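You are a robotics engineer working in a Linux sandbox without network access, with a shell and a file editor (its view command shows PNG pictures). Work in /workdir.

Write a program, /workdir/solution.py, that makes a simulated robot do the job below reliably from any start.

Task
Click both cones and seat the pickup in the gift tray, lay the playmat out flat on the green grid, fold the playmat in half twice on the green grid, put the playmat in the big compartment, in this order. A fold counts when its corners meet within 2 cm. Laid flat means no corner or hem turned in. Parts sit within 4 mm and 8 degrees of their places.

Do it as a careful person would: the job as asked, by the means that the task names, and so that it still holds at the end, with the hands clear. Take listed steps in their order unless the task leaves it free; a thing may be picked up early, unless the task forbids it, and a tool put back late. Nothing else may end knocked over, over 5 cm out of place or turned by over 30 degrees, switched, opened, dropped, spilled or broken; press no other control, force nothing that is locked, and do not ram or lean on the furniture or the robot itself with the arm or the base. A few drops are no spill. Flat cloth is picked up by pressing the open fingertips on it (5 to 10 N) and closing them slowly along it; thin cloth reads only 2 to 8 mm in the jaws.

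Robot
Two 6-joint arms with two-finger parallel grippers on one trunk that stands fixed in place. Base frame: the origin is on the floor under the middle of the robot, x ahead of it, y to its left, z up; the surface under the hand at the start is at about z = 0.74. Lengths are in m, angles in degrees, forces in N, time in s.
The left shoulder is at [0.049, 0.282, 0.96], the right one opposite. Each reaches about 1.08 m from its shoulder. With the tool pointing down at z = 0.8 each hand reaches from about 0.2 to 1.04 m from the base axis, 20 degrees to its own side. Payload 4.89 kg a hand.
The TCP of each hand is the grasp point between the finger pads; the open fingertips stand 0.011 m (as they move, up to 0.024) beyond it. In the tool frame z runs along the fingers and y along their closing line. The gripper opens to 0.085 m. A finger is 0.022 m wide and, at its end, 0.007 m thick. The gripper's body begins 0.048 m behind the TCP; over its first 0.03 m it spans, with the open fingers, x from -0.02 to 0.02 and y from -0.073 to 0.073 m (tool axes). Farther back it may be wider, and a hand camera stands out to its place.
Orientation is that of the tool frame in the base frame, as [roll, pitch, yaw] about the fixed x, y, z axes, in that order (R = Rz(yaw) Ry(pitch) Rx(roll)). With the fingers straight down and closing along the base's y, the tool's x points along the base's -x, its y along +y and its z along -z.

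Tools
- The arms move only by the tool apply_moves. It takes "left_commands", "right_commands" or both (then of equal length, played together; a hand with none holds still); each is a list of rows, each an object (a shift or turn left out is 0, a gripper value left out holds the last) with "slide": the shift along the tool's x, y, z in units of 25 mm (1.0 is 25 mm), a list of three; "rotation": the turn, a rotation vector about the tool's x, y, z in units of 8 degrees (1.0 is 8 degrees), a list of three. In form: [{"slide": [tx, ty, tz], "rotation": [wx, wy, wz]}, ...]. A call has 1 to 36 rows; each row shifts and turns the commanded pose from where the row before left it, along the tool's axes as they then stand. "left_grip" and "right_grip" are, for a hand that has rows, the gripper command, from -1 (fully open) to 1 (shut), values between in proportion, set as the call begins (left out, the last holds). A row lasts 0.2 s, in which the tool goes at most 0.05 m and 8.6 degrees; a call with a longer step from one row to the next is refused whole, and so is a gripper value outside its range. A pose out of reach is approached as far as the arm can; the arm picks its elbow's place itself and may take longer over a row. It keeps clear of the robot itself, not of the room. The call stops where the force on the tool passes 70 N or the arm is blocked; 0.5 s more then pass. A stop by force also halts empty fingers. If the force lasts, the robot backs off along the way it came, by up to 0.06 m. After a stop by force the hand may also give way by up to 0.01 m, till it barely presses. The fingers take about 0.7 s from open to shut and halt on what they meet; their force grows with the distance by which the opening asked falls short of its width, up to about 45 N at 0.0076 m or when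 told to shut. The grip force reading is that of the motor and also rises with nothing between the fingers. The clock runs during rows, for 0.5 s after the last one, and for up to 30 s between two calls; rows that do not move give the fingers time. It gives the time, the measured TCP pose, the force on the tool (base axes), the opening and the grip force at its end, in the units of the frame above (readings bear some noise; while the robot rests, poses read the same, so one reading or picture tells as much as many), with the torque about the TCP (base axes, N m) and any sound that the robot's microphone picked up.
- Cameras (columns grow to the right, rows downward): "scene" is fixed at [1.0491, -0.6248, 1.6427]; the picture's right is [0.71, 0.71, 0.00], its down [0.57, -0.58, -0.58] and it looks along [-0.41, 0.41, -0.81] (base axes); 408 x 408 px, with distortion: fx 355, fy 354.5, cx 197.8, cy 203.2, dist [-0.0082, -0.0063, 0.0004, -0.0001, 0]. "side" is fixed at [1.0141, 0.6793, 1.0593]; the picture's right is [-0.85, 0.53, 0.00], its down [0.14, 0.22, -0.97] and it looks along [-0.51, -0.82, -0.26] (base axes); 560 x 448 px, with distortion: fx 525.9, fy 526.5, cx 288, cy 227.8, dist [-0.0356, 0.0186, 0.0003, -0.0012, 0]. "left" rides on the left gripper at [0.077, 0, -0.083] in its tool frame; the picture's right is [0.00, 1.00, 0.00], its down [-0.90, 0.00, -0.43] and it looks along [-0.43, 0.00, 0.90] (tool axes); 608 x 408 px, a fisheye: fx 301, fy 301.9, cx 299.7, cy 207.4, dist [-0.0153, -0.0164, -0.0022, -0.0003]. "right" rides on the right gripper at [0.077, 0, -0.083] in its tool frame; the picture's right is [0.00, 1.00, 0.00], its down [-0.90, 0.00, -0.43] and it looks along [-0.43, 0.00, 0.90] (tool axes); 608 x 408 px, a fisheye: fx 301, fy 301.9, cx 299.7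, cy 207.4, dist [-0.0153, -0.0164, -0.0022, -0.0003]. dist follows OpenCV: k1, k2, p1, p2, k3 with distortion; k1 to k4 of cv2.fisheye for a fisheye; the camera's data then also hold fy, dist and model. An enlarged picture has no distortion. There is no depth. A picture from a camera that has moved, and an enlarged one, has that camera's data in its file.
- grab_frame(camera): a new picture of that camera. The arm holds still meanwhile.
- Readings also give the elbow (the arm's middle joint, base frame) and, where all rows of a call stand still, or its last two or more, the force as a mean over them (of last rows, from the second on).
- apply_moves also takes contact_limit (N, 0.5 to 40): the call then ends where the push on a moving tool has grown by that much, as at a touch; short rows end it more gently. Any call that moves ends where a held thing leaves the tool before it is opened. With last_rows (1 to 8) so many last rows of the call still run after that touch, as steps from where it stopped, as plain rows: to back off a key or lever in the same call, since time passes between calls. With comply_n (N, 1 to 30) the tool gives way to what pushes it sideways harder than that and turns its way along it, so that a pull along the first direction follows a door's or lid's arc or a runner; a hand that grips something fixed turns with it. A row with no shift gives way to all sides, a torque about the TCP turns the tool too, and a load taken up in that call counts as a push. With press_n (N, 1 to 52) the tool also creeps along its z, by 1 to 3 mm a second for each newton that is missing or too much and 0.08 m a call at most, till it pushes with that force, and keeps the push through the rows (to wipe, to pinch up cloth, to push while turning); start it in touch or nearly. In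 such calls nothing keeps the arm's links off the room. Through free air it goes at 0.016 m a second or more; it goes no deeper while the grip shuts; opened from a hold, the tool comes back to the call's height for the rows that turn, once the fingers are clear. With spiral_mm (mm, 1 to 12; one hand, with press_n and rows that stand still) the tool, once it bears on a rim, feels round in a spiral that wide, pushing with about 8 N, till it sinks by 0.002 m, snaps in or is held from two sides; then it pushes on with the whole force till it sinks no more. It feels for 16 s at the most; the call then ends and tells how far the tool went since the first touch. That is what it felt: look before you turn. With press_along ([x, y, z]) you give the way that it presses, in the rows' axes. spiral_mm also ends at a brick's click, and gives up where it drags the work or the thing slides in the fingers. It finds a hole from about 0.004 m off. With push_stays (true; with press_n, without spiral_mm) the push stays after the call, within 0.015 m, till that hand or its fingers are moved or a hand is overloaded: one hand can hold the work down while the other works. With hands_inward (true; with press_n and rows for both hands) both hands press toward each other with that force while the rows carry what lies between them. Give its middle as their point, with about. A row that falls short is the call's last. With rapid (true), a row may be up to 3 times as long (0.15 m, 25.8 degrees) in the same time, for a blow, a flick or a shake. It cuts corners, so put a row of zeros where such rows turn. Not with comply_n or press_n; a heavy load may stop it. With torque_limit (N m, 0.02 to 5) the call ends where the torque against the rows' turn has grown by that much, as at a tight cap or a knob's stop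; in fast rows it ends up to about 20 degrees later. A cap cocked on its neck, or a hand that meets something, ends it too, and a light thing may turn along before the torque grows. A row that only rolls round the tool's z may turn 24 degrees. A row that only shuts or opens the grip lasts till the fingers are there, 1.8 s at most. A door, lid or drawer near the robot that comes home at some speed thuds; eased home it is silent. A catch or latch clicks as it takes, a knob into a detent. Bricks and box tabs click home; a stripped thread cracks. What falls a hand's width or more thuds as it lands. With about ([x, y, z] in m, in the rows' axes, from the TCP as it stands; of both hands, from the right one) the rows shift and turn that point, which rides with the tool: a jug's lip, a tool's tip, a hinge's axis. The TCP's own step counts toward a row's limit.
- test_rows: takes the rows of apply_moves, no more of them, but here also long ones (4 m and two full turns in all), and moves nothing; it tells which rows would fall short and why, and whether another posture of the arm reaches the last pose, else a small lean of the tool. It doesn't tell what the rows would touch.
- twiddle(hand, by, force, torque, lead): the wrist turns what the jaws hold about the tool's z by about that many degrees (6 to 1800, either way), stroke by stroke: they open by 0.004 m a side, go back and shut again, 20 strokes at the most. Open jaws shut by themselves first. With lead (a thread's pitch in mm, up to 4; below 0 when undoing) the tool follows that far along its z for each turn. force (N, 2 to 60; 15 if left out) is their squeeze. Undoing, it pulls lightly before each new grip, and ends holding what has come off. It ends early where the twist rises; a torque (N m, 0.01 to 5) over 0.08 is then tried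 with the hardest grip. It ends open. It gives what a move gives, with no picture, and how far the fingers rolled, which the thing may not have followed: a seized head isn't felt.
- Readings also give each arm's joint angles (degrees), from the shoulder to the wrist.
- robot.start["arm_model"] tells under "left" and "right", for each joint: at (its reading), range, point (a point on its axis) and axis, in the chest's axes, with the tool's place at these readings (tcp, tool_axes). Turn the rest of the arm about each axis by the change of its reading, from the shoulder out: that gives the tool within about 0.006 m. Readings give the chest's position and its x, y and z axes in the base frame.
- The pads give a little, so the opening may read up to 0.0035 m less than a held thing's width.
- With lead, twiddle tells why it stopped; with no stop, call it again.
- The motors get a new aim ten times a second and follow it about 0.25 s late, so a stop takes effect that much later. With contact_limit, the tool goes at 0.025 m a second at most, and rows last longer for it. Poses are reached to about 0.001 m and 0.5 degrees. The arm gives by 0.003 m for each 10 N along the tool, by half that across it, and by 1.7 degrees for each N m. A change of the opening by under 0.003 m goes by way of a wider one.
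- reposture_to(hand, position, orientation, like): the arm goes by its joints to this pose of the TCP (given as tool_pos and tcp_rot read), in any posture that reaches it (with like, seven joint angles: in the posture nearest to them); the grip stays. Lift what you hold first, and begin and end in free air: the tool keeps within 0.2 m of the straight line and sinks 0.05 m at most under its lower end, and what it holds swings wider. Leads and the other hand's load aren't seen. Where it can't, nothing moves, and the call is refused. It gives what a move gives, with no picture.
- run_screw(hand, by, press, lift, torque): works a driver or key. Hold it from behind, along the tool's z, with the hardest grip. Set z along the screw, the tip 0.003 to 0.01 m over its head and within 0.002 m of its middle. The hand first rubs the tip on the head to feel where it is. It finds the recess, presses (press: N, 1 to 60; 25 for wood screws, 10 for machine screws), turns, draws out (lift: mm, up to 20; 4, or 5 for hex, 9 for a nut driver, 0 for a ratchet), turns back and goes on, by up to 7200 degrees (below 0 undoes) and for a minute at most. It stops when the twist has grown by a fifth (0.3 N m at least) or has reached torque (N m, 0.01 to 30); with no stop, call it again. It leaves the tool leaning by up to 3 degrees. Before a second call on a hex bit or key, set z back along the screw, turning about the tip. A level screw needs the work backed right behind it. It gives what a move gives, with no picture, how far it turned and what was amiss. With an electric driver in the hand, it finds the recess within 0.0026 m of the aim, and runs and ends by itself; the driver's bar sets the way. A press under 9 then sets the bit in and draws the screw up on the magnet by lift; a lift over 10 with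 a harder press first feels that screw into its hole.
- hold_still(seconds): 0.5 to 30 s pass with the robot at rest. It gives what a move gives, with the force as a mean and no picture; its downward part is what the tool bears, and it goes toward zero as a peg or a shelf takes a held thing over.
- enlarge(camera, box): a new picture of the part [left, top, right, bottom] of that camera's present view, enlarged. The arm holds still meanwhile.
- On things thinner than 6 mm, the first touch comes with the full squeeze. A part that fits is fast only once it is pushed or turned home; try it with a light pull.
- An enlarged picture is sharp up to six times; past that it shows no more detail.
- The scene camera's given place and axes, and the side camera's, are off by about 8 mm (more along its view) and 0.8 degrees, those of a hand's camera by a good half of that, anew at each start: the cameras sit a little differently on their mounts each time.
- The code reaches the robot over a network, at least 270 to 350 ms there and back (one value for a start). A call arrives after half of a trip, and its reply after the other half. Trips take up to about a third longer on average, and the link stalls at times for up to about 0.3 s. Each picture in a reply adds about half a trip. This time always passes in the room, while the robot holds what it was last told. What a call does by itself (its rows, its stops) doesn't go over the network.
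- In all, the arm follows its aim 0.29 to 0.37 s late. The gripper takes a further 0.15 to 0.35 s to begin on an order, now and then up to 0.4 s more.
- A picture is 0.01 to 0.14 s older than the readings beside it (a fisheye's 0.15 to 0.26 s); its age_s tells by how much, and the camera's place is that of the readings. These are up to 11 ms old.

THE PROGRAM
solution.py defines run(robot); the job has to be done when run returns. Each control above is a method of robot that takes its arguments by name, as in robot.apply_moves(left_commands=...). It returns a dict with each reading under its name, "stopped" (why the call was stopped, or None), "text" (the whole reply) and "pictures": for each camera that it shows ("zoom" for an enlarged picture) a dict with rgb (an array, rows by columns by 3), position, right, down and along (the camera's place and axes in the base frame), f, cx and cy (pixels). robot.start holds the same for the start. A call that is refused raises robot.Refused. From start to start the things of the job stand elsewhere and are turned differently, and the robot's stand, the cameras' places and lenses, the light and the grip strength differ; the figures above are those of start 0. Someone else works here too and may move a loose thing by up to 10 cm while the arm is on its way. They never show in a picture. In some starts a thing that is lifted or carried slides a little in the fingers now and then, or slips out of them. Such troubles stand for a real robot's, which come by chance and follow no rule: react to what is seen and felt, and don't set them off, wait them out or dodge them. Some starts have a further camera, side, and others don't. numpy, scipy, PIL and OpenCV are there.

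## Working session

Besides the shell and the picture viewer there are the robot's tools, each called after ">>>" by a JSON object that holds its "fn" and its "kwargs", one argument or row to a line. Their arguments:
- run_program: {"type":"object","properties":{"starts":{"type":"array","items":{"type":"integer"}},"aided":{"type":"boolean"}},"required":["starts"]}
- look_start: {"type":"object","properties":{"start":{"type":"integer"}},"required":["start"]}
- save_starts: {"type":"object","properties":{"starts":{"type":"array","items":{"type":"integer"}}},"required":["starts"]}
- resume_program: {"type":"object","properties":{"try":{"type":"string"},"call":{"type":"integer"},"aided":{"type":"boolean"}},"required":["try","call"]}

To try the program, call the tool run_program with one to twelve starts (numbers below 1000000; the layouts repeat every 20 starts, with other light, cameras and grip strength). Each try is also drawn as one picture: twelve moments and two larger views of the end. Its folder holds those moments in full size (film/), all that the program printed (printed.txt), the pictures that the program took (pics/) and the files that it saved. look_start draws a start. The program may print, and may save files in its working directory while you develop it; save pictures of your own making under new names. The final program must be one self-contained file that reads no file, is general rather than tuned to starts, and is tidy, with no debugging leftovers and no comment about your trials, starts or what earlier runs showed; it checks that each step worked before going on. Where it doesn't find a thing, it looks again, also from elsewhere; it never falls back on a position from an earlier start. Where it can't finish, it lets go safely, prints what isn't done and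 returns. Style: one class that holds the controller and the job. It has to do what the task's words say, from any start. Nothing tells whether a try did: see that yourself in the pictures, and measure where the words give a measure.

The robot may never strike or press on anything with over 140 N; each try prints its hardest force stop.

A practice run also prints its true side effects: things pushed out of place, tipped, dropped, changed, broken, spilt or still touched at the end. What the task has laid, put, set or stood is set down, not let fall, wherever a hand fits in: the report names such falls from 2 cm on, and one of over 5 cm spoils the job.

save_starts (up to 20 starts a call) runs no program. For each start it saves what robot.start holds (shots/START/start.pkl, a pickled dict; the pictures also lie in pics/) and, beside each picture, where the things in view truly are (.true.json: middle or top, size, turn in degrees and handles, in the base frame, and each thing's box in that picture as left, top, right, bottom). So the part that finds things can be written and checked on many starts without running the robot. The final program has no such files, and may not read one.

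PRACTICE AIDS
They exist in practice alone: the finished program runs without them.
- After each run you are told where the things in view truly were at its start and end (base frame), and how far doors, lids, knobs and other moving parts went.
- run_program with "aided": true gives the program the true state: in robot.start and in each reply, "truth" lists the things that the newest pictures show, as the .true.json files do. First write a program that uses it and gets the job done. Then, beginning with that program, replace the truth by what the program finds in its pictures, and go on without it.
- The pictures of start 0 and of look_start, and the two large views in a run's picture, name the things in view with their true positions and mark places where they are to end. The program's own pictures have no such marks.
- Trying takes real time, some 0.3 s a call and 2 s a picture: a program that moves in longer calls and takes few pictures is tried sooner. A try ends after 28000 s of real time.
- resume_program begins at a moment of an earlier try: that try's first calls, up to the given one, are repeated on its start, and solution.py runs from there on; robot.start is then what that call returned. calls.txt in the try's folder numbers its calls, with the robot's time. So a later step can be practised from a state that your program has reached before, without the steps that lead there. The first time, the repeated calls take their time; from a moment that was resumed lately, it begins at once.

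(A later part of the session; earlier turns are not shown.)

```bash
cd /workdir && cat src/e_matview.py src/f_mat.py
```

```text
    # ------------------------------------------------------ seeing the playmat

    def chart(self, pics, level=TABLE + 0.002):
        """A map of the grid and its surroundings, each spot from the nearest camera that sees it: points and masks."""
        points = lattice(np.r_[self.grid[:2], 0], GRID + 0.24, MAP_STEP)
        spots = at_height(points, level)
        blind = np.array([sample(pic, ~pic['hidden'], spots) < 1 for pic in pics])
        best = np.argmin(10 * blind + [norm(spots - pic['position']) for pic in pics], 0)
        rgb = np.take_along_axis(np.array([sample(pic, pic['rgb'], spots) for pic in pics]), best[None, ..., None], 0)[0]
        image = {'hsv': cv2.cvtColor(cv2.GaussianBlur(rgb, (0, 0), 0.7), cv2.COLOR_RGB2HSV)}
        seen = ~blind.all(0)
        on_grid = outside(self.grid, GRID, points) < -0.003
        saturation, value = image['hsv'][..., 1], image['hsv'][..., 2]
        bare = colour(image, 'teal') | (~on_grid & (saturation < 0.12) & (value > 0.62))
        lime = cleaned(colour(image, 'lime') & seen, 1)
        road = cleaned(colour(image, 'road') & (saturation < 0.35) & ~bare & seen, 2)
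        cloth = lime | cleaned(on_grid & seen & ~bare, 3) | (road & grown(lime, 55) & (value > 0.3))
        found = [patch for patch in patches(~cleaned(~cloth, 2), 1, 4000) if (patch & lime).sum() > 1500]
        cloth = ndimage.binary_fill_holes(found[0]) if found else np.zeros_like(cloth)
        chart = {'points': points, 'rgb': rgb, 'seen': seen, 'bare': bare & seen, 'cloth': cloth, 'lime': lime & cloth, 'road': road & cloth}
        if not found:
            return None
        chart['rim'] = rim_of(chart, cloth)
        chart['border'] = ndimage.distance_transform_edt(~(cloth & ~grown(lime, 3) & shrunk(cloth, 3))) * MAP_STEP - 0.003
        return chart

    def scan(self):
        """Looks at the grid from above with both hands."""
        x, y = self.grid[:2]
        return self.chart(self.sweep([(x - 0.04, y + 0.13, y - 0.13, TABLE + 0.33, 0)]))

    def mat_corners(self, chart):
        """The green points of the cloth's outline, in the order of the rim.

        Each has its tip, its index on the rim, the hems' directions on and back, and whether it looks like a whole corner.
        """
        rim = chart['rim']
        hull = cv2.convexHull(rim.astype(np.float32))
        ahead, behind = np.roll(rim, -20, 0) - rim, np.roll(rim, 20, 0) - rim
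        angles = np.degrees(np.arctan2(cross(ahead, behind), (ahead * behind).sum(1))) % 360
        corners = []
        for k in np.flatnonzero((angles == ndimage.minimum_filter1d(angles, 41, mode='wrap')) & (angles < 140)):
            hems = [rim[(k + sense * np.arange(12, 46)) % len(rim)] for sense in (1, -1)]
            ways = [bearing(hem[-10:].mean(0) - hem[:10].mean(0)) for hem in hems]
            span = (ways[1] - ways[0] + 30) % 360 - 30
            inward = ways[0] + span / 2
            inside = rim[k] + np.array([[r * heading(inward + share * span) for share in np.linspace(-0.25, 0.25, 5)]
                                        for r in np.linspace(0.008, 0.04, 9)])
            green = read(chart, 'lime', inside).mean()
            if span < 135 and green > 0.6 and cv2.pointPolygonTest(hull, tuple(rim[k]), True) < 0.008:
                sharp = angles[k] < span + 18
                corners.append({'tip': rim[k], 'index': k, 'ways': ways, 'inward': inward, 'whole': 60 < span < 115 and green > 0.93 and sharp})
        return corners

    def mat_hems(self, chart):
        """Pairs of corners with a nearly straight, green stretch of rim between them."""
        rim, hems = chart['rim'], []
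        for first, second in itertools.permutations(self.mat_corners(chart), 2):
            between = rim[(first['index'] + np.arange((second['index'] - first['index']) % len(rim))) % len(rim)]
            line = second['tip'] - first['tip']
            bulge = cross(between - first['tip'], line) / norm(line)
            if 0.11 < norm(line) < 0.39 and -0.06 < bulge.min() and bulge.max() < 0.025 and (read(chart, 'border', between) > 0.008).mean() > 0.7:
                hems.append((first, second))
        return hems

    def box_of(self, chart):
        """Middle and turn (x along the long side), and size, of the least rectangle round the cloth."""
        middle, size, yaw = cv2.minAreaRect(chart['points'][chart['cloth']].astype(np.float32))
        return np.array([*middle, wrap(yaw + 90 * (size[0] < size[1]), 180)]), np.array(sorted(size, reverse=True))

    def chord(self, chart, point, way):
        """Middle and length of the cloth along a line, as the mean of a band 1 cm wide."""
        along = np.arange(-0.25, 0.25, MAP_STEP)
        lines = point + np.linspace(-0.005, 0.005, 5)[:, None, None] * heading(way + 90) + along[:, None] * heading(way)
        ends = np.mean([along[np.flatnonzero(line)[[0, -1]]] if line.any() else (0, 0) for line in read(chart, 'cloth', lines)], 0)
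        return point + ends.mean() * heading(way), ends[1] - ends[0]

    def tips(self, chart, frame, size):
        """The rim's points that stand out farthest toward the corners of a rectangle."""
        ways = rectangle(np.r_[0, 0, frame[2]], (1, 1))
        return chart['rim'][(chart['rim'] @ ways.T).argmax(0)]

    def flatness(self, chart):
        """For a mat that lies open as a whole: its frame, and how wide its green border shows at the corners and at the least."""
        frame, size = self.box_of(chart)
        area = chart['cloth'].sum() * MAP_STEP ** 2 / MAT.prod()
        tips = self.tips(chart, frame, size)
        widths = read(chart, 'border', tips), read(chart, 'border', chart['rim']).min()
        self.log('flatness', frame.round(3), size.round(3), round(area, 3), widths[0].round(3), round(widths[1], 3))
        if np.abs(size - MAT).max() > 0.03 or area < 0.9:
            return None
        return frame, tips, *widths

    # ---------------------------------------------------- handling the playmat

    def pinch(self, goals, opening, force):
        """Presses the open fingertips on the cloth at these poses (hand -> pose) and shuts them; tells whether all hold it."""
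        height = TABLE + 0.09
        for _ in range(3):
            above = {hand: pose(p, TABLE + tip_length(opening) + 0.014, p[3]) for hand, p in goals.items()}
            self.move({hand: self.route(hand, p, height) for hand, p in above.items()}, grips=dict.fromkeys(goals, opening), speed=0.18, settle=2)
            if self.reading['stopped'] or any(norm(self.aim[hand][:3] - p[:3]) > 0.012 for hand, p in above.items()):
                return False
            self.move({hand: [p - [0, 0, 0.013, 0, 0, 0]] for hand, p in above.items()}, speed=0.05, press_n=force, settle=2)
            self.rest(goals, grip=0, press_n=force)
            for hand in goals: self.say('shut %.3f' % opening, hand)
            self.move({hand: [self.raised(hand, 0.01)] for hand in goals}, speed=0.05)
            goals = {hand: p for hand, p in goals.items() if not self.holds([hand])}
            if not goals:
                return True
            opening, force, height = opening + 0.005, force + 2, TABLE
        return False

    def holds(self, hands):
        return all(self.width(hand) > 0.0014 for hand in hands)

    def release(self, hands, opening=0.04):
        self.rest(hands, grip=opening)
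        self.move({hand: [self.raised(hand, 0.07)] for hand in hands}, speed=0.15)

    def carrying(self, grips, middle, way, half, height):
        """Poses for hands that hold cloth on a line across a direction, with the fingertips at this height over the table.

        grips gives for each hand its side of the middle (1 is to the left) and its yaw from that direction.
        """
        return {hand: self.eased(hand, pose(middle + side * half * heading(way + 90), TABLE + SHUT_TIP + height, way + yaw))
                for hand, (side, yaw) in grips.items()}

    def laying(self, grips, end, way, half, length, drag, last=0.008):
        """Poses along which cloth that hangs by this length lands hem first and is drawn out flat, the hands ending at end."""
        return [self.carrying(grips, end - share * (length + drag) * heading(way), way, half, max(0.008 + share * length, last))
                for share in (1.12, 0.75, 0.4, 0.1, 0)]

    def swinging(self, grips, start, end, ways, half, height):
        """Poses that take hanging cloth from one place and direction to another."""
        count = 2 + int(abs(ways[1] - ways[0]) / 20)
        return [self.carrying(grips, middle, way, half, height) for middle, way in zip(np.linspace(start, end, count), np.linspace(*ways, count))]

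    def grip_choices(self, yaw):
        """All ways for two hands to share a line, with their jaws at mirrored yaws from the direction across it, or half a turn on."""
        for side, left, right in itertools.product((1, -1), *[(0, -180, 180, -360, 360)] * 2):
            yield {'left': (side, side * yaw + left), 'right': (-side, -side * yaw + right)}

    def turnable(self, grips, stops, half):
        """A quick test that the wrists can take a line of two hands through stops (middle, direction)."""
        return all(self.can_turn(hand, pose(middle + side * half * heading(way + 90), 0, way + yaw))
                   for middle, way in stops for hand, (side, yaw) in grips.items())

    def spot_heap(self, pics):
        """Middle and turn of the heaped mat."""
        step = 0.003
        points = lattice(np.array([0.75, 0, 0]), (0.9, 1.6), step)
        spots = at_height(points, TABLE + 0.022)
        for pic in sorted(pics, key=lambda pic: -pic['position'][1]):
            lime = cleaned(sample(pic, colour(pic, 'lime') & (pic['hsv'][..., 1] > 0.25), spots) > 0.5, 1)
            for patch in patches(lime, 16, 500)[:1]:
                if not (sample(pic, ~pic['hidden'], spots) < 1)[grown(patch, 2)].any():
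                    middle, size, yaw = cv2.minAreaRect(points[patch].astype(np.float32))
                    return np.array([*middle, wrap(yaw, 90)])
        return None

    def fetch_mat(self):
        """Takes the heaped mat by a fold on the side that faces the grid, and draws it onto the grid."""
        hand = 'left'
        heap = self.search(self.spot_heap)
        require(heap is not None, 'the playmat was not found')
        view = pose(heap[:2] - [0.03, 0], TABLE + 0.22)
        self.travel({hand: self.within_reach(hand, view)}, settle=1, grips={hand: OPEN})
        close = self.spot_heap([self.look(hand)])
        self.log('heap', heap, close)
        if close is not None and norm(close[:2] - heap[:2]) > 0.015:
            heap = close
        at = heap[:2] + turned((0, -0.066), heap[2])
        self.travel({hand: self.eased(hand, pose(at, TABLE + 0.09, heap[2] + 90))}, TABLE + 0.09, grips={hand: 0.05}, settle=1)
        self.go(hand, self.eased(hand, pose(at, TABLE + 0.045, heap[2] + 90)), speed=0.1)
        self.rest([hand], grip=0.001)
        self.say('heap', hand)
        if self.holds([hand]):
            self.tow(hand, heap[2] - 90)
        else:
            self.release([hand])

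    def tow(self, hand, way):
        """Draws the mat that one hand holds over the grid toward the robot, so that its far end trails out open."""
        x, y = self.grid[:2]
        y -= 0.04
        at, yaw = self.aim[hand][:2], self.aim[hand][3]
        turn = wrap(180 - way)
        stops = [(at, 0.08, 0), (at + 0.08 * heading(way), 0.17, 0), ((x + 0.14, y + 0.07), 0.18, 0.3), ((x + 0.04, y + 0.01), 0.18, 0.65),
                 ((x - 0.07, y), 0.15, 0.95), ((x - 0.16, y), 0.07, 1), ((x - 0.175, y), 0.02, 1)]
        self.go(hand, *[self.eased(hand, pose(xy, TABLE + SHUT_TIP + height, yaw + share * turn)) for xy, height, share in stops], speed=0.15)
        self.say('towed', hand)
        self.release([hand], 0.06)

    def bed(self, way):
        """Where the middle of the open mat is to lie when it is laid in this direction."""
        return self.grid[:2] + ((0, -0.03) if way % 180 == 0 else (-0.03, -0.03))

    def plan_spread(self, chart):
        """The best way to take the mat by two open corners of one hem and lay it out; None if there is none."""
        plans = []
        for pair in self.mat_hems(chart):
            holds = {side: (corner['tip'] + V['hold'] * heading(corner['inward']), corner['inward']) for side, corner in zip((-1, 1), pair)}
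            way = bearing(holds[1][0] - holds[-1][0]) - 90
            rough = sum(not corner['whole'] for corner in pair)
            plans += [(200 * rough + abs(turn) + 40 * (abs(wrap(way + turn)) > 45), holds, way, way + turn)
                      for turn in wrap(np.array([0, 90, -90, 180]) - way) if abs(turn) < 125]
        for _, holds, way, final in sorted(plans, key=lambda plan: plan[0]):
            middle, half = (holds[1][0] + holds[-1][0]) / 2, 0.095
            end = self.bed(round(final)) + (MAT[0] / 2 - 0.03) * heading(final)
            options = []
            for grips in self.grip_choices(-45):
                goals = {hand: pose(holds[side][0], TABLE + SHUT_TIP, way + yaw + wrap(holds[side][1] - 90 - way - yaw, 180))
                         for hand, (side, yaw) in grips.items()}
                if not self.turnable(grips, [(middle, way), (end, final)], 0.12) or min(self.margin([{hand: p}]) for hand, p in goals.items()) < 0:
                    continue
                lay = self.laying(grips, end, final, 0.12, MAT[0] - 0.02, 0.05)
                start = (lay[0]['left'][:2] + lay[0]['right'][:2]) / 2
                lift = [self.carrying(grips, middle, way, half, 0.08), self.carrying(grips, middle - 0.06 * heading(way), way, half, 0.24)]
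                lift += self.swinging(grips, middle - 0.1 * heading(way), start, (way, final), half, 0.385)[1:]
                leant = leaning(goals['left'], bearing(goals['right'][:2] - goals['left'][:2]), 35) + [0, 0, 0.012, 0, 0, 0]
                together = self.clearance(goals) > 0.005
                if self.margin(lift + lay + ([] if together else [{'left': leant, 'right': goals['right']}])) > 0:
                    options.append({'goals': goals, 'leant': None if together else leant, 'grips': grips, 'lift': lift, 'start': start, 'end': end, 'way': final})
            if options:
                return min(options, key=lambda plan: (plan['leant'] is not None, sum(abs(p[3]) for p in plan['goals'].values())))
        return None

    def spread(self, plan):
        """Takes the mat by two corners, lets it hang, draws the hem taut and lays the mat out."""
        goals, grips, way = plan['goals'], plan['grips'], plan['way']
        if plan['leant'] is None:
            held = self.pinch(goals, V['opening'], 7)
        else:
            held = self.pinch({'left': goals['left']}, V['opening'], 7) and self.go('left', self.raised('left', 0.01), plan['leant'], speed=0.08)
            held = held and self.pinch({'right': goals['right']}, V['opening'], 7)
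        if not held:
            self.release(HANDS)
            return
        if not self.follow(plan['lift'], speed=0.18, settle=2) or not self.holds(HANDS):
            return self.drop(way)
        self.follow([self.carrying(grips, plan['start'], way, 0.175, 0.385)], contact_limit=3)
        half = norm(self.aim['left'][:2] - self.aim['right'][:2]) / 2 - 0.002
        for hand in HANDS: self.say('stretched %.3f' % half, hand)
        if not self.reading['stopped'] or not self.holds(HANDS):
            return self.drop(way)
        length = MAT[0] if half < 0.136 else MAT[1]
        end = plan['end'] - (MAT[0] - length) / 2 * heading(way)
        self.follow(self.laying(grips, end + 0.012 * heading(way), way, half, length - 0.02, 0.05, 0.03), speed=0.15)
        self.land({hand: way + 45 * side for hand, (side, _) in grips.items()}, way)

    def drop(self, way):
        """Lays down what still hangs from a hand, drawing it over the grid."""
        self.log('DROP')
        self.release([hand for hand in HANDS if not self.holds([hand])] or ['right'])
        for hand in HANDS:
            if 0.0014 < self.width(hand) < 0.02:
                self.make_way(hand, pose(self.grid, 0))
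                self.tow(hand, 180)

    def land(self, ways, ahead):
        """Sets down corners that hang from the fingers so that their tips trail outward, each in its direction, and smooths them."""
        def poses(shift, height, lean):
            return {hand: self.eased(hand, pose(spots[hand] + shift * heading(way), TABLE + SHUT_TIP + height, self.aim[hand][3])) if not lean else
                    leaning(pose(spots[hand] + shift * heading(way), TABLE + SHUT_TIP + height, self.aim[hand][3]), ahead, lean)
                    for hand, way in ways.items()}

        spots = {hand: self.aim[hand][:2] + attitude(self.aim[hand]).apply([0, 0, SHUT_TIP])[:2] for hand in ways}
        lean = V['lean']
        self.follow([poses(0, 0.03, lean), poses(0, 0.018, lean), poses(-0.015, 0.004 + lean / 5000, lean), poses(-0.015, 0.004, 0)], speed=0.06)
        self.peek('landed')
        self.move({hand: [self.raised(hand, -0.003)] for hand in ways}, speed=0.04, press_n=V['press'], settle=1)
        self.rest(ways, grip=V['opening'], press_n=V['press'])
        self.peek('opened')
        self.move({hand: [self.aim[hand] + np.r_[(0.45 * V['opening'] + 0.012) * heading(way), 0, 0, 0, 0]] for hand, way in ways.items()},
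                  speed=0.04, press_n=V['press'])
        for hand in ways: self.say('smoothed', hand)
        self.move({hand: [self.raised(hand, 0.07)] for hand in ways}, speed=0.15)

    def fold_line(self, chart, way, insets):
        """The two points, to the left and right of a direction and so far inside the rim, that halve the cloth along it."""
        middle, width = self.chord(chart, chart['points'][chart['cloth']].mean(0), way + 90)
        points = {}
        for side, inset in insets.items():
            across = side * heading(way + 90)
            halving, _ = self.chord(chart, middle + (width / 2 - 0.03) * across, way)
            centre, span = self.chord(chart, halving, way + 90)
            points[side] = centre + (span / 2 - inset) * across
        return points

    def plan_fold(self, points, length, finals):
        """A way to lift the cloth by two points of its middle line and lay it down doubled.

        finals lists the choices, best first, of the direction to lay it in and the place where the hands end.
        """
        middle, half = (points[1] + points[-1]) / 2, norm(points[1] - points[-1]) / 2
        across = bearing(points[1] - points[-1]) - 90
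        for final, end in finals:
            for flip in (1, -1):
                way = final - wrap(final - across - (0 if flip == 1 else 180))
                if abs(final - way) > 115:
                    continue
                options = []
                for grips in self.grip_choices(90):
                    if self.turnable(grips, [(middle, way), (end, final)], half):
                        lay = self.laying(grips, end, final, half, length, 0.035)
                        start = (lay[0]['left'][:2] + lay[0]['right'][:2]) / 2
                        steps = [self.carrying(grips, middle, way, half, 0)] + self.swinging(grips, middle, start, (way, final), half, 0.008 + 1.12 * length) + lay[1:]
                        options.append((min(self.margin(steps), 0.01), -max(norm(p[4:]) for step in steps for p in step.values()), len(options), grips, steps))
                for margin, _, _, grips, steps in sorted(options, reverse=True):
                    if margin > 0 and not any(p[4:].any() for p in steps[0].values()):
                        return steps
        return None

    def fold(self, chart, first):
        """Folds the cloth across its long side."""
        x, y = self.grid[:2]
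        if first:
            finals = [(way, np.array([x - 0.045, y + shift]) + 0.085 * heading(way)) for shift in (-0.02, 0.04, -0.08) for way in (-90, 90)]
        else:
            finals = [(way, np.array([x - 0.03, y + shift]) + 0.07 * heading(way)) for shift in (-0.02, 0.04, -0.08) for way in (0, 180)]
        length, insets = (MAT[0] / 2 - 0.02, {1: 0.015, -1: 0.015}) if first else (MAT[1] / 2 - 0.02, {1: 0.017, -1: 0.017})
        points = self.fold_line(chart, self.box_of(chart)[0][2], insets)
        steps = self.plan_fold(points, length, finals)
        require(steps, 'the playmat lies out of reach for folding')
        self.travel({hand: self.eased(hand, p + [0, 0, 0.17, 0, 0, 0]) for hand, p in steps[0].items()}, settle=2, grips=dict.fromkeys(HANDS, 0.045))
        close = self.chart([self.look(hand) for hand in HANDS], TABLE + (0.002 if first else 0.005))
        again = self.fold_line(close, self.box_of(chart)[0][2], insets)
        self.log('fold line', points, again)
        self.note('line', close, marks=again.values())
        steps = self.plan_fold(again, length, finals)
        held = self.pinch(steps[0], 0.045 if first else 0.05, 7 if first else 10)
        require(held, 'no hold')
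        self.follow(steps[1:2], speed=0.12)
        self.peek('hang')
        self.follow(steps[2:], speed=0.11)
        self.peek('laid')
        self.release(HANDS)
        return bearing(sum(steps[-1][hand][:2] - steps[-4][hand][:2] for hand in HANDS))


    # ------------------------------------------------------------ the gift tray

    def slide_tray(self, by):
        """Clamps a wall of the big compartment and slides the gift tray over the table."""
        hand = 'right'
        for attempt in range(3):
            walls = [((0, (TRAY[1] - TRAY_WALL) / 2), 0), *[((side * (TRAY[0] - TRAY_WALL) / 2, COMPARTMENT_Y), 90) for side in (1, -1)]]
            local, turn = min(walls, key=lambda wall: abs(wrap(self.tray[2] + wall[1], 180)) + 100 * self.in_tray(wall[0])[1])
            goal = pose(self.in_tray(local), TABLE + 0.018 + SHUT_TIP, wrap(self.tray[2] + turn, 180))
            self.hover(hand, goal, goal[3], TABLE + 0.085, 0.03)
            self.go(hand, goal, contact_limit=4, settle=1)
            if not self.reading['stopped']:
                self.rest([hand], grip=0)
                self.say('wall', hand)
                if self.holds([hand]):
                    before = self.measured(hand)
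                    self.go(hand, before + np.r_[by, 0, 0, 0, 0], speed=0.1, settle=2)
                    self.say('slid', hand)
                    self.tray[:2] += self.measured(hand)[:2] - before[:2]
                    self.let_go(hand, 0.025)
                    return
            self.let_go(hand, 0.03)
            self.renew_tray(hand)
        require(False, 'the gift tray could not be slid')

    def clear_grid(self):
        """Slides the gift tray off the grid if it stands in the playmat's way."""
        overlap = rectangle(self.tray, TRAY)[:, 1].max() - (self.grid[1] - GRID[1] / 2)
        if overlap > 0.015:
            self.slide_tray((0, -overlap - 0.015))

    def stow(self, chart, way):
        """Takes the folded mat by the fold that faces this direction and lays it in the big compartment."""
        hand = 'right'
        middle, _ = self.chord(chart, chart['points'][chart['cloth']].mean(0), way + 90)
        middle, length = self.chord(chart, middle, way)
        at, centre = middle + (length / 2 - 0.019) * heading(way), self.in_tray((0, COMPARTMENT_Y))
        plans = []
        for final, yaw in itertools.product(way + wrap(self.tray[2] - way, 90) + np.array([0, -90, 90]), (90, -90, 270, -270)):
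            grips = {hand: (0, yaw)}
            lay = self.laying(grips, centre + (length / 2 - 0.012) * heading(final), final, 0, length - 0.02, 0.01)
            lay = [{hand: step[hand] + [0, 0, 0.006, 0, 0, 0]} for step in lay]
            start = lay[0][hand][:2]
            steps = [self.carrying(grips, at, way, 0, 0), self.carrying(grips, at - 0.02 * heading(way), way, 0, 0.08)]
            steps += self.swinging(grips, middle, start, (way, final), 0, 0.215) + lay
            if self.margin(steps) > 0 and not steps[0][hand][4:].any():
                plans.append((abs(final - way) + abs(steps[0][hand][3]) / 4, len(plans), steps))
        require(plans, 'the folded playmat lies out of reach')
        steps = min(plans)[2]
        self.make_way(hand, steps[0][hand])
        require(self.pinch(steps[0], 0.05, 10), 'no hold')
        self.follow(steps[1:-5], speed=0.13)
        self.peek('carried')
        self.follow(steps[-5:], speed=0.1)
        self.release([hand], 0.035)
```

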